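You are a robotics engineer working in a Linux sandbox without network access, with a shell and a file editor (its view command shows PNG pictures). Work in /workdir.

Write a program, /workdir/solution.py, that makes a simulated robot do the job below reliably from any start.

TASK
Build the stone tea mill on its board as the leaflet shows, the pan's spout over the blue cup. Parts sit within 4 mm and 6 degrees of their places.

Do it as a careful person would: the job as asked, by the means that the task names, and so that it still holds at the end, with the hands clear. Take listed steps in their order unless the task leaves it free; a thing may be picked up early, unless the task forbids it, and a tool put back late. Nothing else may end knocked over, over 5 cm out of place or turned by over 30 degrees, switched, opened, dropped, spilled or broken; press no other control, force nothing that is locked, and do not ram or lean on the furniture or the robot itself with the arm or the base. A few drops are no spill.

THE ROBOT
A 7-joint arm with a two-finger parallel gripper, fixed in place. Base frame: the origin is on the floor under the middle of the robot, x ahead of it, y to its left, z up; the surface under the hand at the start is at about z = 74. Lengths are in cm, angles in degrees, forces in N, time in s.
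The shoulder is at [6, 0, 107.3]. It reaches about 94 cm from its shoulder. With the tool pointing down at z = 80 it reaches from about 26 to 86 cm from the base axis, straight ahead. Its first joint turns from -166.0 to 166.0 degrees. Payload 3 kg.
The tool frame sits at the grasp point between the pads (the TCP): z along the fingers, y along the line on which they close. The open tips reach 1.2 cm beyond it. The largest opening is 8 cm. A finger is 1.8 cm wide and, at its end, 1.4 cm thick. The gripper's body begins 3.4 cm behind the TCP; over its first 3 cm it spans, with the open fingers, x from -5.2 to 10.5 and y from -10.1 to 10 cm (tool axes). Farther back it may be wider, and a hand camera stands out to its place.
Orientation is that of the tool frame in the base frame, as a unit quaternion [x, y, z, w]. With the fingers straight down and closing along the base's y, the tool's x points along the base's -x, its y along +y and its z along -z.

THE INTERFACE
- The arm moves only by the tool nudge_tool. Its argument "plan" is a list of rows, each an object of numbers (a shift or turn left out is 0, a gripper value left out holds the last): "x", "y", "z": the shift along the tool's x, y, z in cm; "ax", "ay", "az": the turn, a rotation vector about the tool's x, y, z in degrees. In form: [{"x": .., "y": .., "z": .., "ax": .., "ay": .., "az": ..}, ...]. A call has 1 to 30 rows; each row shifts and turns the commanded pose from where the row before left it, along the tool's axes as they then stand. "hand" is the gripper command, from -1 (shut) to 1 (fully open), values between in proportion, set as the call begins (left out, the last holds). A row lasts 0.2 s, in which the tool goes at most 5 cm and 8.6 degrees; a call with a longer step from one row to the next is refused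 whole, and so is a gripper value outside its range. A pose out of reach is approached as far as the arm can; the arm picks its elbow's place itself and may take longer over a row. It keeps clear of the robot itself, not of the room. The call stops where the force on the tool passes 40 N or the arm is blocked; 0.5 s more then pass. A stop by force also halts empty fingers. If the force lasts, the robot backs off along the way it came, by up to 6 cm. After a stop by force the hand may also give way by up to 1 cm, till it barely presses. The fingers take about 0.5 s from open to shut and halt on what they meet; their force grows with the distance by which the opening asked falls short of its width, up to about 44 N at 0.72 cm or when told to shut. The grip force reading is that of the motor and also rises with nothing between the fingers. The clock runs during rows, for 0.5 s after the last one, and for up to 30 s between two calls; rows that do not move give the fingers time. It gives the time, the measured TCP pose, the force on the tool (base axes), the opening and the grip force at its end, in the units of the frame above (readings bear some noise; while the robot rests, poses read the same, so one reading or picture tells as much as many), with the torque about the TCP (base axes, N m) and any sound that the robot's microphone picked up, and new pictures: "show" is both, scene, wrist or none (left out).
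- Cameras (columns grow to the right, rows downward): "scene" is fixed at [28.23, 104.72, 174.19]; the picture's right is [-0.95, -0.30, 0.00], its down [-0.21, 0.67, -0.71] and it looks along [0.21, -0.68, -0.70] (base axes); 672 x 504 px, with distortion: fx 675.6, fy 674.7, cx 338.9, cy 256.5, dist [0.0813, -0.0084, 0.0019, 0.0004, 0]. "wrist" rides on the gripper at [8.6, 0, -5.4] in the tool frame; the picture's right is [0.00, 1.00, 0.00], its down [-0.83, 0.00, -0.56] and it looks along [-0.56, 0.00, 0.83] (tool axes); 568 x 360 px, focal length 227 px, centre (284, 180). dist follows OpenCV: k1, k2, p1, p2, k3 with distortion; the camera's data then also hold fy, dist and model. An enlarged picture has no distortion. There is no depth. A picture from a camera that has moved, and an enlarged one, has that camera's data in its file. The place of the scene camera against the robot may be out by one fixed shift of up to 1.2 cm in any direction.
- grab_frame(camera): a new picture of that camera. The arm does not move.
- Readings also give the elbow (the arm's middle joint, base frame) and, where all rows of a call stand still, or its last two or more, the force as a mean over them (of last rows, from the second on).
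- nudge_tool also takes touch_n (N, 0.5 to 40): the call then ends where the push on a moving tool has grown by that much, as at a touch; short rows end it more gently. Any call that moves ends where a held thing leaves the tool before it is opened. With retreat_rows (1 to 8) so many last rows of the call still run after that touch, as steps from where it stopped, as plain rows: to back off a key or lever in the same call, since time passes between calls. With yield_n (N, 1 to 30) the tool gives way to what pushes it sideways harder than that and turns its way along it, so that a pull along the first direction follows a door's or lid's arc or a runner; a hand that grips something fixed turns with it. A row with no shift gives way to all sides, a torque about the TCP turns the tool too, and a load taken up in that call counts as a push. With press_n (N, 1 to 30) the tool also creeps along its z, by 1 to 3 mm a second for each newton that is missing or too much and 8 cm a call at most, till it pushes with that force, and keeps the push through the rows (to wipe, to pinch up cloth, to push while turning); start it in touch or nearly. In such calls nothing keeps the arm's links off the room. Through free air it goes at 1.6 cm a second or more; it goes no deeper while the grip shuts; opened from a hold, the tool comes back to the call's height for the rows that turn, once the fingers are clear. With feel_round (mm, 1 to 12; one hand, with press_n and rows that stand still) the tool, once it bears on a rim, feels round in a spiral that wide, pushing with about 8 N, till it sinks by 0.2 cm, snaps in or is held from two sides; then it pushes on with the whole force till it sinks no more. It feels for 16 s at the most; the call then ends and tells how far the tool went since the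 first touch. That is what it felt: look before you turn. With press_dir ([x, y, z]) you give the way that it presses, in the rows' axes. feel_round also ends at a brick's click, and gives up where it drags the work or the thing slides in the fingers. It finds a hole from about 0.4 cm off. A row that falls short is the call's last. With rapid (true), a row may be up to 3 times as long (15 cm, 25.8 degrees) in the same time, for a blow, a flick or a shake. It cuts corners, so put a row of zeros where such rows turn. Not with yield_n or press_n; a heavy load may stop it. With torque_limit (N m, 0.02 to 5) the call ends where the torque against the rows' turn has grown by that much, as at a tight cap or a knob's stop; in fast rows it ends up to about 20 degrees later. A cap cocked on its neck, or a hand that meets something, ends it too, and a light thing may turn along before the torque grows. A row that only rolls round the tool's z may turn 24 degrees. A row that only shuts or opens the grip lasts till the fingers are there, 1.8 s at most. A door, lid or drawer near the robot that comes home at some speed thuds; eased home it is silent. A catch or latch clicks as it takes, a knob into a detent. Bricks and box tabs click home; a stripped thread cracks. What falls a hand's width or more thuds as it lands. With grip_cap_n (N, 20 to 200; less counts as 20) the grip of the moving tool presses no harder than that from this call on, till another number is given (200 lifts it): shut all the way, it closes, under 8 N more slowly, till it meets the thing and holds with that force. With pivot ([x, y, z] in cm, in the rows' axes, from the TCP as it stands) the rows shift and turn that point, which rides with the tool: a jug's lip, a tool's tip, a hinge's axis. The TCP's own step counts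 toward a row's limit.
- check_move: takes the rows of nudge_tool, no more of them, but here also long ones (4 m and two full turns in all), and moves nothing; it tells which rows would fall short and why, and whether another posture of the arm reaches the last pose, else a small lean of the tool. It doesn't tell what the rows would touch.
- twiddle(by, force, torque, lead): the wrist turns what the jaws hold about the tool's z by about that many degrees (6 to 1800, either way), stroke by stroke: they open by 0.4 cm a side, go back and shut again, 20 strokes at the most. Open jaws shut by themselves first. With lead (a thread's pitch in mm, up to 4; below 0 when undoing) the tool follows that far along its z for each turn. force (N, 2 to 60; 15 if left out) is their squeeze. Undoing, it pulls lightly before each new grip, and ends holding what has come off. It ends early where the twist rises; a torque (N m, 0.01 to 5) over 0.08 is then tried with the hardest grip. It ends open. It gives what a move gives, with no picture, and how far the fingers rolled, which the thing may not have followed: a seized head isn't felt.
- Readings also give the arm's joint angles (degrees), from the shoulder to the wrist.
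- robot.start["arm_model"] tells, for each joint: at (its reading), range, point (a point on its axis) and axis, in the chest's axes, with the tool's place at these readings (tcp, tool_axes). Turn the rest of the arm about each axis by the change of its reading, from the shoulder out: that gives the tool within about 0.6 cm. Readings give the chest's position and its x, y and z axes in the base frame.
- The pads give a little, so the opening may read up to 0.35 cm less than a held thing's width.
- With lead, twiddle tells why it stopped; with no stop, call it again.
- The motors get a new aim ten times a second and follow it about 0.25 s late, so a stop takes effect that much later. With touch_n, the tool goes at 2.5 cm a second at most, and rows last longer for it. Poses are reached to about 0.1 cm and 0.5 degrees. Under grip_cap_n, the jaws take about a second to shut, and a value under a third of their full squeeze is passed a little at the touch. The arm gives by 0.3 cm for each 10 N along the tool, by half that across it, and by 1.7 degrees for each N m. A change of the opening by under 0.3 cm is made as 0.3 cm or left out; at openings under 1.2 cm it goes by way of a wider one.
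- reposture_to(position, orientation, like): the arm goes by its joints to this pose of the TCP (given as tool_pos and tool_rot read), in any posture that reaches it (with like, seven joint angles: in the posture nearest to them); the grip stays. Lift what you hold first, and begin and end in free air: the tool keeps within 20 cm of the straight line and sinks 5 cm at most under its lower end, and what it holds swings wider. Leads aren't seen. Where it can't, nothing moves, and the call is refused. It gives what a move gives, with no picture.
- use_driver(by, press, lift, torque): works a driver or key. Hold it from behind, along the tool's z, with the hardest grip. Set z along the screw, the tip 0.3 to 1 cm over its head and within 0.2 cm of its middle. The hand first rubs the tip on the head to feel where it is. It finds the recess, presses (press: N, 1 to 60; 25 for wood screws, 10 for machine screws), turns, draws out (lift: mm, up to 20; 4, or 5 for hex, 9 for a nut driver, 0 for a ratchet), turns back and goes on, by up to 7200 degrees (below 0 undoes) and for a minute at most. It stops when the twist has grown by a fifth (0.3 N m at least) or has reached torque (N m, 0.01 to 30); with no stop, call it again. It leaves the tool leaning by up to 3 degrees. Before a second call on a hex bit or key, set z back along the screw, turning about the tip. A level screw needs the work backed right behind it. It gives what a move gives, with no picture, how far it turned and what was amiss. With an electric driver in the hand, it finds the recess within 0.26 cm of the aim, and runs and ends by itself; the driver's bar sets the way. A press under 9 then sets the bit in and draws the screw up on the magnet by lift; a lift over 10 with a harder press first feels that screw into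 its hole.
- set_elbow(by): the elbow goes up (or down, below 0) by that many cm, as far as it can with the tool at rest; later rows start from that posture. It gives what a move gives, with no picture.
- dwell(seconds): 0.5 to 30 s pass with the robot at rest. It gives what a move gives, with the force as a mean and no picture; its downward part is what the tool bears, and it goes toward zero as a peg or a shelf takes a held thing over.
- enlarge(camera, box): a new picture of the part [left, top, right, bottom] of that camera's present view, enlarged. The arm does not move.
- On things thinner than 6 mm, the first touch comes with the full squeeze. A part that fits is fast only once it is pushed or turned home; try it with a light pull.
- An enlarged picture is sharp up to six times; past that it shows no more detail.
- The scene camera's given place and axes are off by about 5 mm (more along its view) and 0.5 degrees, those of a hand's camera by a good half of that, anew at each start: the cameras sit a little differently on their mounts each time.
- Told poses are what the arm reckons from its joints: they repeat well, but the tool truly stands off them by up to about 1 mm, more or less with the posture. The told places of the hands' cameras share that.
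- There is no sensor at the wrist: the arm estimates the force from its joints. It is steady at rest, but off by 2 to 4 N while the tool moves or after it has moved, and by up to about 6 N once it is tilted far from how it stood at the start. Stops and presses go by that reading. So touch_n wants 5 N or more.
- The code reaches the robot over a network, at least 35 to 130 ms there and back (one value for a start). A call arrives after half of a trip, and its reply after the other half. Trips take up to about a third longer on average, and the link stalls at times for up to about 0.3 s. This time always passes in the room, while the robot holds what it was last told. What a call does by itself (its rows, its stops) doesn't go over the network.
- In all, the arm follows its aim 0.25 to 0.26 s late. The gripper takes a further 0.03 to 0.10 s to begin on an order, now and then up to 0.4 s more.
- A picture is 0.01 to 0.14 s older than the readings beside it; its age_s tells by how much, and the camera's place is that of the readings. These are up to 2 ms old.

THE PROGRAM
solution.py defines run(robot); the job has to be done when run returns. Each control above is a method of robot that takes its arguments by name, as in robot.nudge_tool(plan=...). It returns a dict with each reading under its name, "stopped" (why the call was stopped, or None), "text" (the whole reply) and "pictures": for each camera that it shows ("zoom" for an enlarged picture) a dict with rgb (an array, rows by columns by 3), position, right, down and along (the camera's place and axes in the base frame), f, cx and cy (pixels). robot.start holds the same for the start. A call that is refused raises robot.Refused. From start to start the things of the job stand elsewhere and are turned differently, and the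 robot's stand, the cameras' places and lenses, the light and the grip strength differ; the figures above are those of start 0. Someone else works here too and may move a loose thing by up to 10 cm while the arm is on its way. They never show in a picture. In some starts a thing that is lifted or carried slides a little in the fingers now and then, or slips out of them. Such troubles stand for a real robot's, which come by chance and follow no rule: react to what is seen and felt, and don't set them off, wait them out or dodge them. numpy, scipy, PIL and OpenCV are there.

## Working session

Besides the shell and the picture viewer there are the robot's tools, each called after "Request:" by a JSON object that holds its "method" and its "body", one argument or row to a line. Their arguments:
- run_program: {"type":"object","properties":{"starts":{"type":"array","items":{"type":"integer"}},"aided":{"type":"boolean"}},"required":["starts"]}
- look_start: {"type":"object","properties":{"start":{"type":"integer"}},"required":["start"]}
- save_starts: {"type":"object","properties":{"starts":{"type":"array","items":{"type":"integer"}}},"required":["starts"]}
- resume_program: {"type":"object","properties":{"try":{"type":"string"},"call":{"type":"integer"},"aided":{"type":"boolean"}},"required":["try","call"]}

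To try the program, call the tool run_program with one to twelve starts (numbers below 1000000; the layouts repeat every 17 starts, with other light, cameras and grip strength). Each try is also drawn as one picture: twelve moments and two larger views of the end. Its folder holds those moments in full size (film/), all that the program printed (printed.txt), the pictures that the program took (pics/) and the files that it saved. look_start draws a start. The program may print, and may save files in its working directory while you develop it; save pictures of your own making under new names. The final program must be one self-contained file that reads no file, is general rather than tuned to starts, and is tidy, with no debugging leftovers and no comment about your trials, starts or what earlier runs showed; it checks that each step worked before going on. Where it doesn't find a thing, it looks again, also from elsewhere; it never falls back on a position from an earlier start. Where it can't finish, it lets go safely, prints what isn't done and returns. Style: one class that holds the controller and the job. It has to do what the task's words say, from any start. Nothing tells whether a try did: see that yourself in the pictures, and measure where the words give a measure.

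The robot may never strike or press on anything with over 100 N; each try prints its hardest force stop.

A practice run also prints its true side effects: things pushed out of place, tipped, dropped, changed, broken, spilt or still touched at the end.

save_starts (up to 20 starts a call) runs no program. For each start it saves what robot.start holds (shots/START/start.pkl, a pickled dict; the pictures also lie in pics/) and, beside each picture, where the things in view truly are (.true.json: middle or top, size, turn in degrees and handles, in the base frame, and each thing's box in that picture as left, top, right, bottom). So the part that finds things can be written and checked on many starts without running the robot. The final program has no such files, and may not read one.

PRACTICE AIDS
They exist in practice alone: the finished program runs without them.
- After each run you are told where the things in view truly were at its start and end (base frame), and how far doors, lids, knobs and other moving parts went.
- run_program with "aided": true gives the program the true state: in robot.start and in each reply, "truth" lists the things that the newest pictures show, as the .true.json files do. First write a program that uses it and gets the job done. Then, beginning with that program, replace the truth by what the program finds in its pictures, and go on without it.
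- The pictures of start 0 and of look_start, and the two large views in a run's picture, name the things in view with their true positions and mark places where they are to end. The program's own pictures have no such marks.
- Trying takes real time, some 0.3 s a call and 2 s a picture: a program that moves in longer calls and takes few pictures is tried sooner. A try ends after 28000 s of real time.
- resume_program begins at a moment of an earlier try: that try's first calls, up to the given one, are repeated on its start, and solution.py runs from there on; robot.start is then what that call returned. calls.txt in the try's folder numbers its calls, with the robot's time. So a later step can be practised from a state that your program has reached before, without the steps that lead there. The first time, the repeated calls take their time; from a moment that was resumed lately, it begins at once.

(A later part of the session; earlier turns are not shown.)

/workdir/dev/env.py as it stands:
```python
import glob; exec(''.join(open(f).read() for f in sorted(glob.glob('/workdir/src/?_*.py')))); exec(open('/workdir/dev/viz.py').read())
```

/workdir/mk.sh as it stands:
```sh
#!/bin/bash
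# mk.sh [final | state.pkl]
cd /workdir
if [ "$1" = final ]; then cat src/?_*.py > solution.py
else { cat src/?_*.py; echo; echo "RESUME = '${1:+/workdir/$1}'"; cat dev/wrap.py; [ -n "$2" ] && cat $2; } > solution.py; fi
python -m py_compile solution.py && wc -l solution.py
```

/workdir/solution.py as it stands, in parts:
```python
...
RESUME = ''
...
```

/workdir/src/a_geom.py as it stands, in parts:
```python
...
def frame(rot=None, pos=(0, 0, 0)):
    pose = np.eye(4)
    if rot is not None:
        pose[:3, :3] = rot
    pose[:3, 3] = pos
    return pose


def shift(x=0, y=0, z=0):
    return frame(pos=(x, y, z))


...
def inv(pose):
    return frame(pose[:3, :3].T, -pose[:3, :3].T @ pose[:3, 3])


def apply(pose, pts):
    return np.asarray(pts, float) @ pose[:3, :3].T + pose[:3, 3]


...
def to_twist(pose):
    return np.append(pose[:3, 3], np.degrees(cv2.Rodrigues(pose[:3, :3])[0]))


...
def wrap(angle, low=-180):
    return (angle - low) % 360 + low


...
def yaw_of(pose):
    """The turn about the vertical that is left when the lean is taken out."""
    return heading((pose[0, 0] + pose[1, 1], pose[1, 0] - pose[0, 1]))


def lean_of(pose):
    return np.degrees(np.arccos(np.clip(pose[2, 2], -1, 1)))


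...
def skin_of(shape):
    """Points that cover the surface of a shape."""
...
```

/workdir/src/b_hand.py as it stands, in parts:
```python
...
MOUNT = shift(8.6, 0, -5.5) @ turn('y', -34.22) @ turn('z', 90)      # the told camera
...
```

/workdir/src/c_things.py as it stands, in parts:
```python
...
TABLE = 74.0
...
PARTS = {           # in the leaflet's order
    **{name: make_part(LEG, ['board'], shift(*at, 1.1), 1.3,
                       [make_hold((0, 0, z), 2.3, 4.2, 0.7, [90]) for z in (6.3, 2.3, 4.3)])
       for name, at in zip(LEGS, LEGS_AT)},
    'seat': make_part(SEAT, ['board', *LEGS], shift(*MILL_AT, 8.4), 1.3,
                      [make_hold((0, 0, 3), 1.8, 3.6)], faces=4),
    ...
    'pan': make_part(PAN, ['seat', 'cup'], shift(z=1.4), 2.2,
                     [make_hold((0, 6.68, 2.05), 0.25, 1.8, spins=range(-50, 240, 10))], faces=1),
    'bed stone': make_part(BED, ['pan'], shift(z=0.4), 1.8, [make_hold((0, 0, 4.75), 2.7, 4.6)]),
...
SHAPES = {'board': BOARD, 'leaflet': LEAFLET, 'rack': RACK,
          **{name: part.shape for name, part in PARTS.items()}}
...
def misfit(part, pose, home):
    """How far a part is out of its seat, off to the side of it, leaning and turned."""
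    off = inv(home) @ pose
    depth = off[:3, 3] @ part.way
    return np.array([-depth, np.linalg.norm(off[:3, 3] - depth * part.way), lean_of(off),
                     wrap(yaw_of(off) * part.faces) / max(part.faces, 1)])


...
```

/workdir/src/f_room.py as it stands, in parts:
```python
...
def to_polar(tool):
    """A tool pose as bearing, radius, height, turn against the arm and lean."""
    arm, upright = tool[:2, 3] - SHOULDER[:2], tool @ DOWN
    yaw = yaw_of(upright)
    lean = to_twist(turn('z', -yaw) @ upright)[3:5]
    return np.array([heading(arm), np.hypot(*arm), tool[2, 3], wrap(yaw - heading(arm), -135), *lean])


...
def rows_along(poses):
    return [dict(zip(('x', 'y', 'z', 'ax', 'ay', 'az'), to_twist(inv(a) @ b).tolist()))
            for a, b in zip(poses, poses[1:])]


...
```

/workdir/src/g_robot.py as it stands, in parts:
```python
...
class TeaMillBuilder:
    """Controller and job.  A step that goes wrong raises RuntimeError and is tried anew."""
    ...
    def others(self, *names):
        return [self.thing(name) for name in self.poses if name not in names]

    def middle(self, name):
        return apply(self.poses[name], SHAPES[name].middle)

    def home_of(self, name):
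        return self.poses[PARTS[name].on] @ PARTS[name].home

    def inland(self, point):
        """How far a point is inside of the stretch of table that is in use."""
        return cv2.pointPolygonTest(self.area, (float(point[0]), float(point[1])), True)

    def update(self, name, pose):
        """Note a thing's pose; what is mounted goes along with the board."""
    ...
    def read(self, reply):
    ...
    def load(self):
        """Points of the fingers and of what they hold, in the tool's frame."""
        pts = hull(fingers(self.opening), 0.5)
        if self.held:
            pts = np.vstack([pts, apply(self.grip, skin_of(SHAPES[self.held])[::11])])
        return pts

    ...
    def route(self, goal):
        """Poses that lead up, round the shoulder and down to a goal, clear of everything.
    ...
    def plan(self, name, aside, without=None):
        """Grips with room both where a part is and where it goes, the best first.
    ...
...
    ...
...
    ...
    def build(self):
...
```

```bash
        part, pose = PARTS[name], self.poses[name]
        relief, bare = make_relief(self.others(name, without)), make_relief([])
        picks, plans = [], []
        for rank, hold in enumerate(part.holds):
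            for grip in grips_of(part, hold, pose):
                pick = rate(relief, pose @ grip, hold.load, hold.play)
                pick.cost += rank + self.doubt * self.random.random()
                pick.hold, pick.grip = hold, inv(pose) @ pick.tool
                picks.append(pick)
        for pick in cheapest(picks):
            if len(plans) > 20 and pick.cost > min(plan.cost for plan in plans):
                break
            pick.hover = clear_of(part.shape, pose, pick.tool)
            if shortfall(relief, pick.hover, pick.hold.load)[0] > 0:
                continue
            ends = [] if aside else self.homes(name, pick.hold, pick.grip, relief)[:1]
            for rest in rests_of(part, pick.hold, pick.grip):
                tool = rest.pose @ pick.grip
                end = rate(bare, shift(55) @ turn('z', -yaw_of(tool @ DOWN)) @ tool, pick.hold.load, 0.7)
                ends.append(Record(cost=rest.cost + end.cost, tool=None))
            plans += [Record(**{**vars(pick), 'cost': pick.cost + end.cost, 'end': end.tool})
                      for end in cheapest(ends)[:2]]
        return cheapest(plans)

    def free_spots(self):
        """Poses of the tool that put the held part down in the open, the best first."""
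        part, relief = PARTS[self.held], make_relief(self.others(self.held))
        room = CELL * cv2.distanceTransform(np.uint8(relief[..., 0] <= FLOOR), cv2.DIST_L2, 5)
        radius, places, spots = np.hypot(*(part.shape.hi - part.shape.middle)[:2]), [], []
        for place in lattice(self.area.min((0, 1)), self.area.max((0, 1)), 3):
            free = min(room[cells(place[None])][0], self.inland(place) + 1) - radius
            cost = (0.08 * np.linalg.norm(place - self.tool[:2, 3]) - min(free, 9)
                    + (np.linalg.norm(place - SHOULDER[:2]) / 12 - 4.4) ** 2)
            places += [Record(cost=cost, at=place)] * int(free > 1)
        grip, first = inv(self.grip), part.holds[0]
        for place, rest in product(cheapest(places)[:10], rests_of(part, self.hold, grip)):
            for yaw in range(0, 360, 30):
                pose = shift(*place.at) @ turn('z', yaw) @ rest.pose
                spot = rate(relief, pose @ grip, self.hold.load, 0.8)
                spot.cost += place.cost + rest.cost + (1 + self.doubt) * self.random.random()
                if part.shape is CRANK:
                    spot.cost += min(rate(relief, pose @ shift(*first.at) @ DOWN, first.load).cost, 20)
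                spots.append(spot)
        return [spot.tool for spot in cheapest(spots)]

    def peeks(self, name, tool):
        """Tool poses near a given one from which a thing shows past the held part."""
        relief, load, options = make_relief(self.others(self.held)), self.load(), []
        for offset in product((0, 4, 8, -5), (0, -6, 6, -12, 12), (0, 6)):
            pose = shift(*apply(turn('z', yaw_of(tool @ DOWN)), offset)) @ tool
            pose = shift(z=max(0, shortfall(relief, pose, load)[3])) @ pose
            if within_reach(pose):
                things = self.others(name, self.held) + [(SHAPES[self.held], pose @ self.grip)]
                view = view_from(pose, self.mount, self.opening)
                count = len(edges_in_sight(view, *self.thing(name), things))
                options.append(Record(cost=-count / (20 + apart(pose, tool)[0]), tool=pose))
        return [option.tool for option in cheapest(options)]

    def in_the_way(self, name):
        """The loose parts that lie on the board or on a part, with that part: the topmost first."""
        loose = [other for other in reversed(PARTS)
                 if other in self.poses and other not in (*self.mounted, self.held)]
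        pile = [other for other in loose if other == name
                or any(lies_on(self.thing(other), self.thing(under)) for under in ('board', name))]
        return sorted(pile, key=lambda lower: any(
            lies_on(self.thing(upper), self.thing(lower))
            for upper in pile if upper not in (lower, PARTS[lower].on)))

    # ------------------------------------------------------------ handling

    def grasp(self, name, plans):
        """Close the fingers on a part, by the first of some plans that the arm can follow."""
        for plan in plans[:40]:
            onward = [] if plan.end is None else paced(np.linspace(
                to_polar(plan.tool), to_polar(plan.end), 9), 4.5)
            if self.can_follow(self.route(shift(z=1.5) @ plan.hover) + [plan.tool] * 2 + onward):
                break
        else:
            raise RuntimeError('no grip is within reach')
        self.set_fingers(plan.hold.gap)
        self.travel([shift(z=1.5) @ plan.hover])
        if self.measure(name) > 0.8:
            raise RuntimeError('it has moved')
        grip = inv(self.poses[name]) @ nearest_alike(self.poses[name], plan)
        goal = self.poses[name] @ grip
        if self.slide(clear_of(*self.thing(name), goal), 8) or self.slide(goal, 8):
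            raise RuntimeError('the fingers met something')
        if self.measure(name) > 0.4:
            raise RuntimeError('it has moved')
        self.set_fingers(0, PARTS[name].squeeze)
        if abs(self.opening - plan.hold.width) > 0.5:
            self.set_fingers(plan.hold.gap)
            raise RuntimeError('the fingers missed it')
        self.held, self.hold, self.grip = name, plan.hold, inv(self.tool) @ self.poses[name]
        self.measure_grip()

    def lift(self):
        """Draw the held part off the table, or out of what it sticks in."""
        part, pose = PARTS[self.held], self.poses[self.held]
        way = way_out(pose)
        if part.on in self.poses and misfit(part, pose, self.home_of(self.held))[:2].max() < part.entry:
            way = -pose[:3, :3] @ part.way if part.shape is CRANK else way
        self.glide(shift(*3 * way) @ self.tool)
        self.measure_grip()

    def let_go(self):
        """Open the fingers, draw them off the part and see how it stands."""
        name, self.held = self.held, None
        self.update(name, self.poses[name])
        self.set_fingers(self.hold.gap)
        self.glide(shift(z=1.5) @ clear_of(*self.thing(name), self.tool))
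        self.measure(name, FREE / 2)

    def set_down(self):
        """Put the held part down in the open, as upright as the grip allows."""
        spots = self.free_spots()
        spot = spots[self.travel([shift(z=2) @ spot for spot in spots])]
        pose = spot @ self.grip
        with suppress(RuntimeError):
            self.measure_grip()
        if self.held:
            self.slide(shift(z=-0.3) @ pose @ inv(self.grip), 6, 0.25)
            self.let_go()

    def insert(self, name, turned):
        """Bring the held part over its seat, measure both, and push it home by touch."""
        part = PARTS[name]

        def tool_at(short, rise=0, aside=(0, 0, 0)):
            """The tool's pose with the part so far short of home, and so far over that."""
            return (shift(z=rise) @ self.home_of(name) @ shift(*(aside - short * part.way)) @ turned
                    @ inv(self.grip))

        for attempt in range(4):
            self.travel(self.peeks(part.on, tool_at(part.entry + 0.5, 1.5)))
            self.measure_grip()
            self.measure(part.on)
            self.travel([tool_at(part.entry + 0.5, 1.5)])
            self.measure_grip()
            aside = np.cross(part.way, self.random.normal(0, 0.07 * attempt, 3))
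            if not self.slide(tool_at(part.entry + 0.3, 0, aside), 6):
                for _ in range(3):
                    self.slide(tool_at(-part.past, 0, aside), 6, 0.25)
                    if misfit(part, self.poses[name], self.home_of(name) @ turned)[0] < 0.25:
                        return
            self.slide(tool_at(part.entry + 0.5, 0, aside), 20)
        raise RuntimeError('it does not go in')

    def pick(self, name, aside):
        """Take a part, or a neighbour that leaves no room for that; tell whether it may go home."""
        self.focus = self.middle(name)
        if SHAPES[name] is RUNNER and not aside:
            aside = not self.find_socket()
        plans = self.plan(name, aside)
        loose = [other for other in PARTS if other in self.poses and other not in (name, *self.mounted)]
        for other in sorted(loose, key=lambda other: np.linalg.norm(self.middle(other) - self.focus))[:4]:
            if not plans and self.plan(name, aside, other):
                plans = self.plan(other, True)
                if plans:
                    name, aside, self.focus = other, True, self.middle(other)
        self.grasp(name, plans)
        self.lift()
        return not aside

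    def work_on(self, name):
        """Mount a part, or do the next thing that leads to that."""
        pile = self.in_the_way(name)
        ready = set(pile) <= {name}
        if self.held:
            ready = ready and self.held == name and self.random.random() < 0.5
        else:
            ready = self.pick(pile[0], not ready)
        homes = ready and self.homes(name, self.hold, inv(self.grip), make_relief(self.others(name)))
        if not homes:
            self.set_down()
            return
        self.insert(name, homes[0].turned)
        self.let_go()
        if not self.accept(name):
            raise RuntimeError('it does not sit as it should')

    def check(self):
        """Look the whole mill over and turn the crank to the front; tell whether all is well."""
        self.focus = apply(self.poses['board'], (-3, 0, 0))
        self.review(self.focus)
        if len(self.mounted) < len(PARTS):
            return False
        askew = wrap(yaw_of(self.poses['crank arm']) - yaw_of(self.poses['board']) - 90)
        if abs(askew) < 2.5:
            return True
        self.grasp('crank handle', self.plan('crank handle', False))
        axis, start = shift(*self.poses['runner stone'][:3, 3]), self.tool
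        swings = [axis @ turn('z', angle) @ inv(axis)
                  for angle in np.linspace(0, np.clip(-askew, -40, 40), 21)]
        self.follow([swing @ start for swing in swings[1:]], touch_n=12)
        for name in ('runner stone', 'crank arm'):
            self.poses[name] = self.tool @ inv(start) @ self.poses[name]
        self.let_go()
        return False

    def assemble(self):
        """Mount the parts in their order, till all is checked or one of them defies every try."""
        tries = Counter()
        while True:
            name = next((name for name in PARTS if name not in self.mounted), 'the last check')
            self.doubt = 2 * tries[name]
            tries[name] += 1
            if tries[name] > 12 or name in self.lost and not self.seek(name):
                return name
            try:
                if name not in PARTS:
                    if self.check():
                        return None
                elif name not in self.mounted:
                    self.work_on(name)
            except (RuntimeError, self.robot.Refused) as trouble:
                print(f'{name}: {trouble}')
                self.review(self.focus)

    def build(self):
        try:
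            self.survey()
            failed = self.assemble()
        except (RuntimeError, self.robot.Refused) as trouble:
            failed = trouble
        with suppress(RuntimeError, self.robot.Refused):
            if self.held:
                self.set_down()
        with suppress(RuntimeError, self.robot.Refused):
            if not self.held:
                self.travel([from_polar([to_polar(self.tool)[0], 45, TABLE + 36, 0, 0, 0])])
        if failed:
            missing = ', '.join(name for name in PARTS if name not in self.mounted)
            print(f'Not done ({failed}). Not mounted: {missing or "nothing"}.')
        else:
            print('The tea mill is built.')


def run(robot):
    TeaMillBuilder(robot).build()
E
python - <<'E'
p='/workdir/src/g_robot.py'; s=open(p).read()
s=s.replace("""        if self.measure(name) > 0.8:
            raise RuntimeError('it has moved')
        grip = inv(self.poses[name]) @ nearest_alike(self.poses[name], plan)
        goal = self.poses[name] @ grip
""","""        if self.measure(name) > 0.8:
            raise RuntimeError('it has moved')
        goal = self.poses[name] @ plan.grip
""")
s=s.replace("if name in LEGS and pose[2, 2] < 0:","if name in LEGS and pose[2, 2] < -0.9:")
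open(p,'w').write(s)
p='/workdir/src/d_vision.py'; s=open(p).read()
s=s.replace("def calibrate(views, board, others):","def calibrate(views, board):").replace("edges_in_sight(view, BOARD, board, others)","edges_in_sight(view, BOARD, board, [])")
open(p,'w').write(s)
E
grep -h "hand': -1.0" runs/016*/log.txt runs/014*/log.txt | awk '{for(i=1;i<=NF;i++) if($i=="w") print $(i+1)}' | sort -n | uniq -c | awk '{printf "%s:%s ",$2,$1}'
```

```text
0.31:2 0.32:1 0.33:3 0.34:1 1.63:2 1.66:1 1.67:1 1.73:1 1.74:5 1.75:1 1.76:1 1.81:1 1.83:1 1.84:1 1.85:2 2.14:1 2.15:2 2.16:1 2.18:1 2.24:1 2.25:1 2.26:6 2.27:3 2.28:4 2.29:13 2.3:4 2.66:5 2.67:1 2.68:1 3.29:6 3.3:1 5.43:1 5.51:1 5.52:2 5.54:3 5.55:2 5.59:1 5.6:1 
```

```bash
cd /workdir; python - <<'E'
p='/workdir/src/g_robot.py'; s=open(p).read()
s=s.replace("misfit(part, self.poses[name], self.home_of(name) @ turned)[0] < 0.25","misfit(part, self.poses[name] @ inv(turned), self.home_of(name))[0] < 0.25")
open(p,'w').write(s)
p='/workdir/src/c_things.py'; s=open(p).read()
s=s.replace("(0, 6.68, 2.05), 0.25, 1.8","(0, 6.68, 2.05), 0.3, 1.8")
open(p,'w').write(s)
E
cat > dev/wrap.py <<'E'

# ======== development wrapper
import pickle, os, time as _time, traceback
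np.set_printoptions(precision=2, suppress=True, linewidth=200)
_EV = []; _OUT = open('log.txt', 'w'); _S = Record(n=0, truth=[], b=None, depth=0, t=0, quiet=0)
DROP = {}
_NAMES = {id(v): k for k, v in globals().items() if isinstance(v, Record) and hasattr(v, 'solid')}
_TRUE = {'mill leg':'LEG','powder cup':'CUP','mill seat':'SEAT','copper pan':'PAN','bed stone':'BED','runner stone':'RUNNER','crank arm':'CRANK','crank handle':'HANDLE','hopper':'HOPPER','mill brush':'BRUSH','peg rack':'RACK','mill board':'BOARD','leaflet':'LEAFLET'}
def _log(*a): print(f'{_S.n:3d}', ' ' * _S.depth, *a, file=_OUT, flush=True)
_print = print
def print(*a, **k):
    if 'file' not in k: _log('PRINT', *a); a = (f'[{_S.n}]',) + tuple(str(x)[:90] for x in a)
    _print(*a, **k)
class _Proxy:
    def __init__(s, r): s._r = r; s.start = r.start; s.Refused = r.Refused; _S.truth = r.start.get('truth') or []
    def __getattr__(s, name):
        f = getattr(s._r, name)
        def g(**kw):
            _S.n += 1
            r = f(**kw)
            if r.get('truth'): _S.truth = r['truth']
            _S.t = r.get('time', _S.t)
            if name == 'check_move' and 'would fall short' in r: _log('check_move', str(r['would fall short'])[:100])
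            if name == 'nudge_tool' and (r['stopped'] or len(kw) > 1):
                _log('nudge', len(kw['plan']), {k: np.round(v, 2).tolist() for k, v in kw.items() if k != 'plan'}, 'pos', np.array(r['tool_pos']), 'F', np.array(r['wrist_force']), 'w', r['grip_width'], r['finger_force'], str(r['stopped'] or '')[:60])
            for k in r:
                if 'sound' in k or 'heard' in k: _log('SOUND', r[k])
            return r
        return g
_make_view = make_view
def make_view(p, m, o):
    v = _make_view(p, m, o); v.n = _S.n; _EV.append(('view', _S.n, o)); return v
def _against_truth(shape, pose):
    n = _NAMES[id(shape)]; mid = apply(pose, shape.middle)
    T = [t for t in _S.truth if _TRUE.get(t['name']) == n]
    if not T: return ''
    t = min(T, key=lambda t: np.linalg.norm(mid - t['centre']))
    ye = '' if shape.round and n != 'RUNNER' else ' yaw %.1f' % wrap(yaw_of(pose) - t['yaw'] - 180 * (n == 'CRANK'))
    return f"| vs truth {mid - t['centre']}{ye} tilt {t['tilt']}"
_fit = fit; _search = search
def fit(shape, pose, views, slack, others=(), axes=None, **k):
    f = _fit(shape, pose, views, slack, others, axes, **k)
    if not _S.quiet:
        ax = frame(pos=apply(pose, shape.middle)) if axes is None else axes
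        d = to_twist(inv(ax) @ f.pose @ inv(pose) @ ax)
        _log('fit', _NAMES[id(shape)], 'q %.2f n %d' % (f.quality, f.count), 'moved %.2f/%.1f lean %.1f' % (np.linalg.norm(d[:3]), np.linalg.norm(d[3:]), lean_of(f.pose)), _against_truth(shape, f.pose))
        _EV.append(('fit', _S.n, _NAMES[id(shape)], pose, f.pose, [v.n for v in views], [(_NAMES[id(s)], p) for s, p in others], _S.b.mount, slack, axes, _S.truth))
    return f
def search(shape, *a, **k):
    t = _time.time(); _S.quiet += 1; f = _search(shape, *a, **k); _S.quiet -= 1
    _log('search', _NAMES[id(shape)], *(['none'] if f is None else ['q %.2f tint %.2f merit %.2f' % (f.quality, f.tint, f.merit), apply(f.pose, shape.middle), 'yaw %.0f lean %.0f' % (yaw_of(f.pose), lean_of(f.pose)), _against_truth(shape, f.pose)]), '%.0fs' % (_time.time() - t))
    return f
def _traced(name):
    f = getattr(TeaMillBuilder, name)
    def g(s, *a, **k):
        _log(name, *[x for x in a if isinstance(x, (str, bool)) or getattr(x, 'shape', 0) == (3,)], 't=%.0f' % _S.t); _S.depth += 1
        if name in ('work_on', 'check'): pickle.dump({k: v for k, v in vars(s).items() if k != 'robot'}, open(f'state_{_S.n:04d}.pkl', 'wb'))
        if name == 'find_tumbled': _EV.append(('tumbled', _S.n, a[0], [v.n for v in a[1]], a[2], dict(s.poses), s.colour, s.mount, _S.truth))
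        try: return f(s, *a, **k)
        finally:
            if name == 'review': _log('mounted', len(s.mounted), 'lost', list(s.lost))
            if name == 'grasp' and s.held: _log('hold', s.hold.at, 'polar', to_polar(s.tool).round(0))
            _S.depth -= 1
    setattr(TeaMillBuilder, name, g)
for _n in 'survey seek find_socket work_on grasp insert set_down check review find_tumbled'.split():
    if hasattr(TeaMillBuilder, _n): _traced(_n)
_follow = TeaMillBuilder.follow
def _dropping(s, poses, **o):
    if s.held and len(poses) > 14 and not o and _S.rng.random() < DROP.get(s.held, 0):
        DROP[s.held] = 0; k = int(_S.rng.integers(0, len(poses) - 2))
        rows = rows_along([s.tool] + poses); _log('INJECT drop', s.held, 'row', k, 'of', len(rows))
        for first in range(0, k, 30): s.read(s.robot.nudge_tool(plan=rows[first:min(k, first + 30)]))
        s.robot.nudge_tool(plan=rows[k:k + 2], hand=min(1, (s.opening + 1.2) / 4 - 1))
        r = dict(s.robot.nudge_tool(plan=[{'x': 0}])); r['stopped'] = 'the held thing left the tool'
        _log('bottom at %.1f' % (apply(s.poses[s.held], skin_of(SHAPES[s.held]))[:, 2].min() - TABLE), 'inland %.1f' % s.inland(s.middle(s.held)))
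        s.read(r)
    return _follow(s, poses, **o)
TeaMillBuilder.follow = _dropping
def run(robot):
    t0 = _time.time(); _S.rng = np.random.default_rng(int(abs(np.sum(robot.start['tool_pos'])) * 1000))
    b = _S.b = TeaMillBuilder(_Proxy(robot))
    try:
        if RESUME:
            _S.n = int(RESUME[-8:-4]); tool = b.tool; vars(b).update(pickle.load(open(RESUME, 'rb')))
            b.survey = lambda: None
        b.build()
    except BaseException:
        _log(traceback.format_exc()); raise
    finally:
        pickle.dump(_EV, open('events.pkl', 'wb')); _log('real %.0f s' % (_time.time() - t0), 'mount', to_twist(inv(MOUNT) @ b.mount))
E
cat > dev/t10.py <<'E'
exec(open('/workdir/dev/env.py').read())
import sys
def builder(f):
    b=TeaMillBuilder.__new__(TeaMillBuilder); vars(b).update(dict(doubt=0,lost={},hold=None)); vars(b).update(pickle.load(open(f,'rb')))
    if getattr(b,'area',None) is None: b.area=cv2.convexHull(np.vstack([apply(p,skin_of(s))[:,:2] for s,p in b.others()]).astype(np.float32))
    return b
if __name__=='__main__' and sys.argv[0].endswith('t10.py'):
  for run in sys.argv[1:]:
    fs=sorted(glob.glob(f'/workdir/runs/{run}/state_*.pkl')); area=builder(fs[0]).area
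    for f in fs:
        b=builder(f); b.area=area
        if b.held: continue
        name=next(n for n in PARTS if n not in b.mounted); t=time.time(); pile=b.in_the_way(name); P=b.plan(name,False); t1=time.time()
        if not P: print(f[-7:],name,'NONE'); continue
        p=P[0]; b.held,b.hold,b.grip,b.tool,b.opening=name,p.hold,inv(p.grip),shift(z=3)@p.tool,p.hold.width
        r=b.route(shift(z=3)@p.end) if p.end is not None else []; t2=time.time(); sp=b.free_spots()
        print(f[-7:],name,pile,len(P),'cost %.1f'%p.cost,p.hold.at,to_polar(p.tool).round(0),None if p.end is None else to_polar(p.end).round(0),'rows',len(r),'spots',len(sp),'%.1f %.1f %.1f s'%(t1-t,t2-t1,time.time()-t2))
E
python dev/t10.py 016_start14 015_start7 2>&1 | cut -c1-200
```

```text
075.pkl leg 1 ['leg 1'] 22 cost 0.0 (0, 0, 6.3) [33. 59. 80. 27. -0. -0.] [70. 47. 81. 34.  0. -0.] rows 21 spots 100 0.5 0.2 0.1 s
098.pkl leg 2 ['leg 2'] 28 cost 0.2 (0, 0, 6.3) [74. 31. 80. 44. -0. -0.] [ 79.  51.  81. 101.  -0.  -0.] rows 13 spots 100 0.5 0.2 0.1 s
122.pkl leg 3 ['leg 3'] 22 cost 0.8 (0, 0, 6.3) [ 70.  57.  80. 132.  -0.   0.] [76. 40. 81. 20.  0. -0.] rows 20 spots 100 0.5 0.2 0.1 s
146.pkl leg 4 ['leg 4'] 22 cost 0.5 (0, 0, 6.3) [46. 34. 80.  4. -0. -0.] [85. 44. 81. 85. -0. -0.] rows 22 spots 100 0.5 0.2 0.1 s
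170.pkl seat ['seat'] 22 cost 0.4 (0, 0, 3) [104.  62.  77.  -5.  -0.  -0.] [77. 45. 85. 18.  0. -0.] rows 22 spots 78 0.3 0.2 0.1 s
193.pkl cup ['cup'] 299 cost 7.5 (0, 0, 4.3) [ 97.  52.  78.  14.   0. -10.] [ 64.  40.  79.  46.   0. -10.] rows 24 spots 89 1.6 0.2 0.1 s
216.pkl pan ['pan'] 315 cost 4.8 (0, 6.68, 2.05) [ 87.  71.  76. 120.   0.  -0.] [69. 47. 86. 15.  0. -1.] rows 28 spots 97 0.6 0.2 0.1 s
240.pkl bed stone ['bed stone'] 64 cost 3.2 (0, 0, 4.75) [107.  80.  79.  30.  -0. -10.] [ 77.  45.  89.  22.   0. -10.] rows 31 spots 100 0.4 0.2 0.1 s
264.pkl runner stone ['runner stone'] 447 cost 13.0 (0, 2.8, 3.9) [ 43.  47.  78. 117.   0.   0.] [ 75.  43.  91. -50.   0.  -0.] rows 27 spots 99 0.6 0.2 0.1 s
311.pkl crank arm ['crank arm'] 11 cost 29.6 (1.97, 0, 0.6) [47. 59. 75. 14. -0. -0.] None rows 0 spots 103 0.1 0.0 0.1 s
312.pkl crank arm ['crank arm'] 11 cost 29.6 (1.97, 0, 0.6) [47. 59. 75. 14. -0. -0.] None rows 0 spots 103 0.1 0.0 0.1 s
313.pkl crank arm ['crank arm'] 11 cost 29.6 (1.97, 0, 0.6) [47. 59. 75. 14. -0. -0.] None rows 0 spots 103 0.1 0.0 0.1 s
075.pkl leg 1 ['leg 1'] 22 cost 0.0 (0, 0, 6.3) [34. 43. 81. 26.  0.  0.] [55. 58. 82. 35.  0. -0.] rows 15 spots 81 0.5 0.2 0.1 s
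098.pkl leg 2 ['leg 2'] 34 cost 0.3 (0, 0, 6.3) [42. 65. 81. 28. -0. -0.] [63. 60. 82. 37.  0. -0.] rows 17 spots 94 0.6 0.2 0.1 s
121.pkl leg 3 ['leg 3'] 22 cost 0.3 (0, 0, 6.3) [72. 56. 81. 59. -0. -0.] [57. 50. 82. 28.  0. -0.] rows 11 spots 102 0.5 0.2 0.1 s
144.pkl leg 4 ['leg 4'] 48 cost 6.1 (0, 0, 6.3) [ 39.  83.  81.  41.  -0. -20.] [ 65.  53.  82. -60.   0. -20.] rows 31 spots 74 0.5 0.2 0.1 s
168.pkl seat ['seat'] 22 cost 0.3 (0, 0, 3) [50. 72. 78. 49.  0. -0.] [60. 55. 86. 25.  0. -0.] rows 17 spots 82 0.3 0.2 0.1 s
191.pkl cup ['cup'] 76 cost 7.2 (0, 0, 4.3) [ 84.  81.  79.   1.   0. -10.] [ 49.  53.  80.  61.   0. -10.] rows 37 spots 82 0.5 0.2 0.1 s
215.pkl pan ['pan'] 238 cost 4.7 (0, 6.68, 2.05) [75. 68. 77. 41.  0.  0.] [ 63.  61.  87. -68.   0.  -0.] rows 27 spots 64 0.5 0.2 0.1 s
239.pkl bed stone ['bed stone'] 38 cost 0.4 (0, 0, 4.75) [91. 73. 80. 33. -0. -0.] [60. 55. 90. 30. -1. -0.] rows 28 spots 107 0.4 0.2 0.1 s
263.pkl runner stone ['runner stone'] 433 cost 13.1 (0, 2.8, 3.9) [ 30.  57.  79. 153.   0.  -0.] [ 63.  56.  92. -18.   0.  -0.] rows 32 spots 101 0.6 0.2 0.1 s
291.pkl crank arm ['crank arm'] 7 cost 19.3 (0, 0, 1.5) [37. 69. 76.  5. -0. 20.] [ 62.  48.  91. 163.   0.  20.] rows 31 spots 62 0.1 0.2 0.1 s
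292.pkl crank arm ['crank arm'] 7 cost 19.3 (0, 0, 1.5) [37. 69. 76.  5. -0. 20.] [ 62.  48.  91. 163.   0.  20.] rows 31 spots 62 0.1 0.2 0.1 s
293.pkl crank arm ['crank arm'] 7 cost 19.3 (0, 0, 1.5) [37. 69. 76.  5. -0. 20.] [ 62.  48.  91. 163.   0.  20.] rows 31 spots 62 0.1 0.2 0.1 s
```

```bash
cd /workdir; ./mk.sh
```

```text
1551 solution.py
```

Request:
{"method": "run_program", "body": {
  "starts": [1,3,4,6,7,11,14,16],
  "aided": true
}}

```text
start 1: the program ran to its end; ended at 482 s after 418 calls; force stops 0; side effects: none; picture: runs/017_start1/film.png
truly, at the start (base frame, cm): mill leg middle [29.6, 28.0, 78.3], turned -163.0 degrees; mill leg middle [66.5, 45.3, 78.3], turned 150.0 degrees; mill leg middle [64.9, 34.6, 78.3], turned 25.0 degrees; mill leg middle [51.8, 38.4, 78.3], turned -41.0 degrees; powder cup middle [11.6, 50.7, 76.5], turned -7.0 degrees; mill seat middle [4.8, 62.0, 75.8], turned -132.0 degrees; copper pan middle [22.5, 68.2, 75.1], turned -125.0 degrees; bed stone middle [-7.8, 73.8, 76.9], turned 135.0 degrees; runner stone middle [47.5, 46.6, 76.1], turned -73.0 degrees; crank arm middle [60.7, 42.4, 74.6], turned -47.0 degrees; crank handle middle [45.4, 31.5, 76.8], turned -121.0 degrees; hopper middle [50.8, 22.4, 75.8], turned -74.0 degrees; mill brush middle [51.2, 11.0, 79.7], turned -42.0 degrees; peg rack middle [43.8, 17.7, 75.0], turned -42.0 degrees
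truly, at the end (base frame, cm): mill leg middle [26.5, 53.3, 79.4], turned -146.0 degrees; mill leg middle [20.8, 47.6, 79.4], turned -104.0 degrees; mill leg middle [26.5, 42.0, 79.4], turned 56.0 degrees; mill leg middle [32.2, 47.6, 79.4], turned -58.0 degrees; powder cup middle [34.2, 40.2, 77.4], turned 90.0 degrees; mill seat middle [26.5, 47.6, 84.2], turned -135.0 degrees; copper pan middle [27.5, 46.6, 84.9], turned -45.0 degrees; bed stone middle [26.5, 47.7, 87.0], turned 96.0 degrees; runner stone middle [26.6, 47.8, 89.5], turned -134.0 degrees; crank arm middle [22.6, 43.7, 89.3], turned -135.0 degrees; crank handle middle [21.1, 42.3, 91.4], turned -143.0 degrees; hopper middle [26.5, 47.7, 92.2], turned -29.0 degrees; mill brush middle [40.5, 39.6, 80.0], turned 34.0 degrees; mill board middle [30.6, 43.6, 75.2], turned -45.0 degrees; peg rack middle [43.8, 17.7, 75.0], turned -42.0 degrees
[418] The tea mill is built.

start 3: the program ran to its end; ended at 1049 s after 823 calls; force stops 0; side effects: none; picture: runs/017_start3/film.png
truly, at the start (base frame, cm): mill leg middle [31.1, 21.9, 78.3], turned -165.0 degrees; mill leg middle [33.9, 17.7, 78.3], turned -22.0 degrees; mill leg middle [53.7, 32.7, 78.3], turned 24.0 degrees; mill leg middle [20.9, 30.1, 78.3], turned -132.0 degrees; powder cup middle [5.8, 72.0, 76.5], turned 67.0 degrees; mill seat middle [6.9, 53.5, 75.8], turned 128.0 degrees; copper pan middle [22.6, 62.8, 75.1], turned 153.0 degrees; bed stone middle [-7.4, 64.7, 76.9], turned 63.0 degrees; runner stone middle [47.6, 24.4, 76.1], turned -132.0 degrees; crank arm middle [62.2, 39.5, 74.6], turned -17.0 degrees; crank handle middle [44.4, 6.6, 76.8], turned -86.0 degrees; hopper middle [61.3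, 20.8, 75.8], turned 39.0 degrees; mill brush middle [52.6, 7.0, 79.7], turned -43.0 degrees; peg rack middle [45.2, 13.7, 75.0], turned -43.0 degrees
truly, at the end (base frame, cm): mill leg middle [32.2, 40.6, 79.4], turned 179.0 degrees; mill leg middle [26.6, 46.3, 79.4], turned 11.0 degrees; mill leg middle [20.9, 40.6, 79.4], turned 129.0 degrees; mill leg middle [26.5, 35.0, 79.4], turned -130.0 degrees; powder cup middle [34.2, 33.0, 77.4], turned 47.0 degrees; mill seat middle [26.5, 40.7, 84.2], turned 135.0 degrees; copper pan middle [27.7, 39.7, 84.9], turned -43.0 degrees; bed stone middle [26.6, 40.7, 87.0], turned 77.0 degrees; runner stone middle [46.7, 26.7, 76.1], turned -130.0 degrees; crank arm middle [62.2, 39.5, 74.6], turned -17.0 degrees; crank handle middle [44.4, 6.6, 76.8], turned -86.0 degrees; hopper middle [61.3, 20.8, 75.8], turned 39.0 degrees; mill brush middle [52.6, 7.0, 79.7], turned -43.0 degrees; peg rack middle [45.2, 13.7, 75.0], turned -43.0 degrees; mill board middle [30.6, 36.6, 75.2], turned -45.0 degrees
[257] bed stone: it slipped out of the fingers
[318] runner stone: it slipped out of the fingers
[341] runner stone: no grip is within reach
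[386] runner stone: no grip is within reach
[432] runner stone: no grip is within reach
[478] runner stone: no grip is within reach
[524] runner stone: no grip is within reach
[570] runner stone: no grip is within reach
[616] runner stone: no grip is within reach
[662] runner stone: no grip is within reach
[708] runner stone: no grip is within reach
[754] runner stone: no grip is within reach
[800] runner stone: no grip is within reach
[823] Not done (runner stone). Not mounted: runner stone, crank arm, crank handle, hopper, brush

start 4: the program ran to its end; ended at 495 s after 417 calls; force stops 0; side effects: none; picture: runs/017_start4/film.png
truly, at the start (base frame, cm): mill leg middle [34.2, 60.8, 78.3], turned 148.0 degrees; mill leg middle [33.8, 51.0, 78.3], turned 56.0 degrees; mill leg middle [54.4, 45.0, 78.3], turned 136.0 degrees; mill leg middle [42.4, 52.4, 78.3], turned -171.0 degrees; powder cup middle [-6.7, 78.7, 76.5], turned 142.0 degrees; mill seat middle [0.8, 59.0, 75.8], turned -31.0 degrees; copper pan middle [16.3, 69.7, 75.1], turned 75.0 degrees; bed stone middle [-12.9, 68.2, 76.9], turned -132.0 degrees; runner stone middle [42.0, 31.1, 76.1], turned -110.0 degrees; crank arm middle [40.1, 47.2, 74.6], turned 114.0 degrees; crank handle middle [49.8, 38.1, 76.8], turned -51.0 degrees; hopper middle [62.0, 44.6, 75.8], turned 133.0 degrees; mill brush middle [45.8, 11.7, 79.7], turned -49.0 degrees; peg rack middle [39.2, 19.2, 75.0], turned -49.0 degrees; mill board middle [23.5, 43.7, 75.2], turned -45.0 degrees
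truly, at the end (base frame, cm): mill leg middle [19.5, 42.2, 79.4], turned -166.0 degrees; mill leg middle [13.9, 47.9, 79.4], turned 179.0 degrees; mill leg middle [19.5, 53.5, 79.4], turned 151.0 degrees; mill leg middle [25.2, 47.8, 79.4], turned -127.0 degrees; powder cup middle [30.3, 63.1, 76.3], turned 177.0 degrees; mill seat middle [19.5, 47.9, 84.2], turned -45.0 degrees; copper pan middle [16.3, 69.7, 75.1], turned 75.0 degrees; bed stone middle [-12.9, 68.2, 76.9], turned -132.0 degrees; runner stone middle [42.0, 31.1, 76.1], turned -110.0 degrees; crank arm middle [40.1, 47.2, 74.6], turned 114.0 degrees; crank handle middle [49.8, 38.1, 76.8], turned -51.0 degrees; hopper middle [62.0, 44.6, 75.8], turned 133.0 degrees; mill brush middle [45.8, 11.7, 79.7], turned -49.0 degrees; leaflet middle [44.0, 76.5, 87.3], turned -52.0 degrees; mill board middle [23.6, 43.7, 75.2], turned -45.0 degrees
[210] cup: it slipped out of the fingers
[416] cup: no grip is within reach
[416] cup: no grip is within reach
[416] cup: no grip is within reach
[416] cup: no grip is within reach
[416] cup: no grip is within reach
[416] cup: no grip is within reach
[416] cup: no grip is within reach
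[416] cup: no grip is within reach
[416] cup: no grip is within reach
[416] cup: no grip is within reach
[416] cup: no grip is within reach
[417] Not done (cup). Not mounted: cup, pan, bed stone, runner stone, crank arm, crank handle, h

start 6: the program ran to its end; ended at 528 s after 460 calls; force stops 0; side effects: none; picture: runs/017_start6/film.png
truly, at the start (base frame, cm): mill leg middle [35.7, 29.2, 78.3], turned -50.0 degrees; mill leg middle [50.6, 45.3, 78.3], turned 139.0 degrees; mill leg middle [53.7, 41.1, 78.3], turned -26.0 degrees; mill leg middle [59.8, 32.4, 78.3], turned -158.0 degrees; powder cup middle [48.0, 63.1, 76.5], turned 135.0 degrees; mill seat middle [10.9, 62.2, 75.8], turned 16.0 degrees; copper pan middle [26.2, 73.7, 75.1], turned 35.0 degrees; bed stone middle [5.6, 80.8, 76.9], turned 142.0 degrees; runner stone middle [68.3, 28.8, 76.1], turned 145.0 degrees; crank arm middle [55.4, 53.0, 74.6], turned -155.0 degrees; crank handle middle [63.9, 21.6, 76.8], turned -23.0 degrees; hopper middle [60.5, 45.6, 75.8], turned 62.0 degrees; mill brush middle [62.8, 10.7, 79.7], turned -50.0 degrees; peg rack middle [56.4, 18.4, 75.0], turned -50.0 degrees; mill board middle [37.7, 43.7, 75.2], turned -45.0 degrees
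truly, at the end (base frame, cm): mill leg middle [33.6, 42.2, 79.4], turned -39.0 degrees; mill leg middle [27.9, 47.8, 79.4], turned -75.0 degrees; mill leg middle [33.6, 53.5, 79.4], turned -42.0 degrees; mill leg middle [39.3, 47.8, 79.4], turned -43.0 degrees; powder cup middle [41.3, 40.2, 77.4], turned 164.0 degrees; mill seat middle [33.6, 47.9, 84.2], turned -45.0 degrees; copper pan middle [34.6, 46.9, 84.9], turned -46.0 degrees; bed stone middle [33.6, 47.8, 87.0], turned 119.0 degrees; runner stone middle [33.8, 47.8, 89.5], turned -134.0 degrees; crank arm middle [29.8, 43.8, 89.3], turned -136.0 degrees; crank handle middle [28.3, 42.4, 91.4], turned 0.0 degrees; hopper middle [33.8, 47.9, 92.2], turned 77.0 degrees; mill brush middle [47.6, 39.7, 80.0], turned 35.0 degrees; mill board middle [37.7, 43.7, 75.2], turned -45.0 degrees
[460] The tea mill is built.

start 7: the program ran to its end; ended at 470 s after 414 calls; force stops 0; side effects: none; picture: runs/017_start7/film.png
truly, at the start (base frame, cm): mill leg middle [54.4, 43.2, 78.3], turned 145.0 degrees; mill leg middle [23.4, 53.4, 78.3], turned -19.0 degrees; mill leg middle [41.7, 24.0, 78.3], turned -154.0 degrees; mill leg middle [70.1, 51.9, 78.3], turned 31.0 degrees; mill seat middle [52.2, 55.5, 75.8], turned -31.0 degrees; copper pan middle [30.5, 69.7, 75.1], turned 75.0 degrees; bed stone middle [5.3, 73.5, 76.9], turned 115.0 degrees; runner stone middle [55.3, 31.3, 76.1], turned -129.0 degrees; crank arm middle [59.6, 40.8, 74.6], turned 42.0 degrees; crank handle middle [66.8, 32.8, 76.8], turned 1.0 degrees; hopper middle [74.8, 31.6, 75.8], turned 61.0 degrees; mill brush middle [60.1, 12.0, 79.7], turned -45.0 degrees; mill board middle [37.7, 43.7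, 75.2], turned -45.0 degrees; peg rack middle [53.0, 19.1, 75.0], turned -45.0 degrees; leaflet middle [59.0, 75.7, 87.3], turned -43.0 degrees
truly, at the end (base frame, cm): mill leg middle [33.6, 42.1, 79.4], turned -63.0 degrees; mill leg middle [39.2, 47.8, 79.4], turned -124.0 degrees; mill leg middle [27.9, 47.7, 79.4], turned -29.0 degrees; powder cup middle [41.2, 40.0, 77.4], turned -61.0 degrees; mill seat middle [33.6, 47.8, 84.2], turned -45.0 degrees; copper pan middle [34.7, 46.8, 84.9], turned -45.0 degrees; bed stone middle [33.7, 47.9, 87.0], turned 79.0 degrees; runner stone middle [33.8, 48.0, 89.5], turned -135.0 degrees; crank arm middle [29.8, 44.0, 89.3], turned -134.0 degrees; crank handle middle [28.3, 42.5, 91.4], turned 35.0 degrees; hopper middle [33.8, 48.0, 92.2], turned 92.0 degrees; mill brush middle [47.6, 39.6, 80.0], turned 31.0 degrees; mill board middle [37.7, 43.7, 75.2], turned -45.0 degrees; peg rack middle [53.0, 19.1, 75.0], turned -45.0 degrees
[414] The tea mill is built.

start 11: the program ran to its end; ended at 510 s after 463 calls; force stops 0; side effects: none; picture: runs/017_start11/film.png
truly, at the start (base frame, cm): mill leg middle [50.4, -31.4, 78.3], turned -180.0 degrees; mill leg middle [56.9, -34.0, 78.3], turned -151.0 degrees; mill leg middle [38.6, -4.3, 78.3], turned -127.0 degrees; mill leg middle [16.7, -28.0, 78.3], turned -142.0 degrees; powder cup middle [78.1, -9.4, 76.5], turned 42.0 degrees; mill seat middle [57.0, 2.1, 75.8], turned -76.0 degrees; copper pan middle [65.5, -18.2, 75.1], turned -136.0 degrees; bed stone middle [70.2, 18.6, 76.9], turned -10.0 degrees; runner stone middle [34.8, -34.7, 76.1], turned -142.0 degrees; crank arm middle [36.6, -55.5, 74.6], turned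 46.0 degrees; crank handle middle [16.9, -35.5, 77.6], turned -142.0 degrees; hopper middle [21.9, -43.2, 75.8], turned -136.0 degrees; mill brush middle [13.8, -37.9, 79.7], turned -142.0 degrees; mill board middle [43.7, -16.4, 75.2], turned -135.0 degrees
truly, at the end (base frame, cm): mill leg middle [53.4, -12.4, 79.4], turned -137.0 degrees; mill leg middle [47.8, -18.0, 79.4], turned -157.0 degrees; mill leg middle [42.1, -12.4, 79.4], turned -82.0 degrees; powder cup middle [40.2, -19.9, 77.4], turned 36.0 degrees; mill seat middle [47.9, -12.4, 84.2], turned -45.0 degrees; copper pan middle [46.9, -13.4, 84.9], turned -134.0 degrees; bed stone middle [47.9, -12.3, 87.0], turned -34.0 degrees; runner stone middle [48.0, -12.4, 89.5], turned 135.0 degrees; crank arm middle [44.0, -8.4, 89.3], turned 135.0 degrees; crank handle middle [42.6, -7.0, 91.4], turned 172.0 degrees; hopper middle [48.0, -12.5, 92.2], turned -44.0 degrees; mill brush middle [39.6, -26.4, 80.0], turned -66.0 degrees; mill board middle [43.7, -16.4, 75.2], turned -135.0 degrees; leaflet middle [64.3, -48.8, 87.3], turned -132.0 degrees
[347] crank handle: the crank handle is not where it was
[463] The tea mill is built.

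start 14: the program crashed; ended at 788 s after 625 calls; force stops 3, the hardest at 63 N; side effects: mill pan is still touched; picture: runs/017_start14/film.png
truly, at the start (base frame, cm): mill leg middle [55.4, 31.8, 78.3], turned 152.0 degrees; mill leg middle [29.4, 24.5, 78.3], turned 155.0 degrees; mill leg middle [25.9, 54.0, 78.3], turned 7.0 degrees; mill leg middle [14.4, 30.1, 78.3], turned -172.0 degrees; powder cup middle [0.0, 51.9, 76.5], turned -119.0 degrees; mill seat middle [-9.4, 60.5, 75.8], turned 139.0 degrees; copper pan middle [12.7, 66.7, 75.1], turned 77.0 degrees; bed stone middle [-17.1, 76.7, 76.9], turned -50.0 degrees; runner stone middle [39.1, 29.6, 76.1], turned 77.0 degrees; crank arm middle [46.4, 42.9, 74.6], turned 150.0 degrees; crank handle middle [23.7, 21.9, 76.8], turned -83.0 degrees; hopper middle [52.0, 24.0, 75.8], turned -123.0 degrees; mill brush middle [44.8, 4.1, 79.7], turned -55.0 degrees; mill board middle [20.0, 40.1, 75.2], turned -45.0 degrees; leaflet middle [50.8, 61.4, 87.3], turned -44.0 degrees; peg rack middle [39.1, 12.3, 75.0], turned -55.0 degrees
truly, at the end (base frame, cm): mill leg middle [21.6, 44.3, 79.4], turned -164.0 degrees; mill leg middle [15.9, 38.7, 79.4], turned -174.0 degrees; mill leg middle [10.3, 44.3, 79.4], turned -7.0 degrees; mill leg middle [16.0, 50.0, 79.4], turned -171.0 degrees; powder cup middle [23.6, 36.6, 77.4], turned -120.0 degrees; mill seat middle [16.0, 44.3, 84.2], turned 135.0 degrees; copper pan middle [13.9, 50.4, 87.0], turned 68.0 degrees; bed stone middle [34.6, 51.0, 76.9], turned -116.0 degrees; runner stone middle [19.8, 62.8, 76.1], turned 140.0 degrees; hopper middle [46.3, 33.5, 75.8], turned -3.0 degrees; mill brush middle [30.0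, 36.2, 80.0], turned 19.0 degrees; mill board middle [20.0, 40.2, 75.2], turned -45.0 degrees; peg rack middle [39.1, 12.3, 75.0], turned -55.0 degrees; leaflet middle [50.8, 61.4, 87.3], turned -44.0 degrees
[475] pan: it is not in the fingers as it was
[553] leg 2: out of reach
Traceback (most recent call last):
  File "solution.py", line 1547, in run
    b.build()
    ~~~~~~~^^
  File "solution.py", line 1442, in build
    failed = self.assemble()
  File "solution.py", line 1427, in assemble
    if tries[name] > 12 or name in self.lost and not self.seek(name):
                                                     ~~~~~~~~~^^^^^^
  File "solution.py", line 1520, in g
    try: return f(s, *a, **k)
                ~^^^^^^^^^^^^
  File "solution.py", line 1185, in seek
    self.review(place)
    ~~~~~~~~~~~^^^^^^^
  File "solution.py", line 1520, in g
    try: return f(s, *a, **k)
                ~^^^^^^^^^^^^
  File "solution.py", line 1169, in review
    self.review(self.lost[name], follow - 1)
    ~~~~~~~~~~~^^^^^^^^^^^^^^^^^^^^^^^^^^^^^
  File "solution.py", line 1520, in g
    try: return f(s, *a, **k)
                ~^^^^^^^^^^^^
  File "solution.py", line 1149, in review
    found += [name for name in list(self.lost) if self.find_tumbled(name, views, point)]
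                                                  ~~~~~~~~~~~~~~~~~^^^^^^^^^^^^^^^^^^^^
  File "solution.py", line 1520, in g
    try: return f(s, *a, **k)
                ~^^^^^^^^^^^^
  File "solution.py", line 1098, in find_tumbled
    found = search(shape, guesses, views, self.colour, 2 * FREE, others)
  File "solution.py", line 1511, in search
    t = _time.time(); _S.quiet += 1; f = _search(shape, *a, **k); _S.quiet -= 1
                                         ~~~~~~~^^^^^^^^^^^^^^^^
  File "solution.py", line 685, in search
    for tint, poses in islice(free, 10):
                       ~~~~~~^^^^^^^^^^
  File "solution.py", line 684, in <genexpr>
    free = (guess for guess in guesses if not overlaps(shape, guess[1][0], others))
                               ^^^^^^^
  File "solution.py", line 610, in tumbled_guesses
    shown = tint_map(views, colour, shape.tint, pts.reshape(-1, size[2], 3)).ravel() ** 1.5
            ~~~~~~~~^^^^^^^^^^^^^^^^^^^^^^^^^^^^^^^^^^^^^^^^^^^^^^^^^^^^^^^^
  File "solution.py", line 573, in tint_map
    return (total / weights).astype(np.float32)
           ^^^^^^^^^^^^^^^^^^^^^^^^
AttributeError: 'float' object has no attribute 'astype'

start 16: the program ran to its end; ended at 552 s after 455 calls; force stops 0; side effects: none; picture: runs/017_start16/film.png
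truly, at the start (base frame, cm): mill leg middle [67.2, -1.5, 78.3], turned -130.0 degrees; mill leg middle [52.6, -2.8, 78.3], turned 94.0 degrees; mill leg middle [52.4, -18.8, 78.3], turned -152.0 degrees; mill leg middle [63.6, 5.4, 78.3], turned -178.0 degrees; powder cup middle [68.6, 55.9, 76.5], turned 89.0 degrees; mill seat middle [48.4, 40.4, 75.8], turned -85.0 degrees; copper pan middle [66.2, 40.4, 75.1], turned 45.0 degrees; bed stone middle [55.0, 65.4, 76.9], turned 64.0 degrees; runner stone middle [62.8, -17.9, 76.1], turned -89.0 degrees; crank arm middle [40.6, 10.5, 74.6], turned -102.0 degrees; crank handle middle [70.2, 7.0, 76.8], turned -167.0 degrees; hopper middle [72.6, -14.0, 75.8], turned 165.0 degrees; mill brush middle [46.0, -24.0, 79.7], turned -90.0 degrees; peg rack middle [46.0, -14.0, 75.0], turned -90.0 degrees
truly, at the end (base frame, cm): mill leg middle [48.6, 16.0, 79.4], turned -55.0 degrees; mill leg middle [56.5, 16.0, 79.4], turned 124.0 degrees; mill leg middle [56.6, 24.0, 79.4], turned -106.0 degrees; mill leg middle [79.1, 16.3, 75.2], turned -3.0 degrees; powder cup middle [68.6, 55.9, 76.5], turned 89.0 degrees; mill seat middle [48.4, 40.4, 75.8], turned -85.0 degrees; copper pan middle [66.2, 40.4, 75.1], turned 45.0 degrees; bed stone middle [55.0, 65.4, 76.9], turned 64.0 degrees; runner stone middle [62.8, -17.9, 76.1], turned -89.0 degrees; crank arm middle [40.6, 10.5, 74.6], turned -102.0 degrees; crank handle middle [70.2, 7.0, 76.8], turned -167.0 degrees; hopper middle [72.6, -14.0, 75.8], turned 165.0 degrees; mill brush middle [46.0, -24.0, 79.7], turned -90.0 degrees; mill board middle [52.5, 14.2, 75.2], turned -90.0 degrees; peg rack middle [46.0, -14.0, 75.0], turned -90.0 degrees
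[160] leg 4: it slipped out of the fingers
[222] leg 4: no grip is within reach
[243] leg 4: no grip is within reach
[264] leg 4: no grip is within reach
[285] leg 4: no grip is within reach
[306] leg 4: no grip is within reach
[327] leg 4: no grip is within reach
[348] leg 4: no grip is within reach
[369] leg 4: no grip is within reach
[390] leg 4: no grip is within reach
[411] leg 4: no grip is within reach
[432] leg 4: no grip is within reach
[455] Not done (leg 4). Not mounted: leg 4, seat, cup, pan, bed stone, runner stone, crank arm,
```

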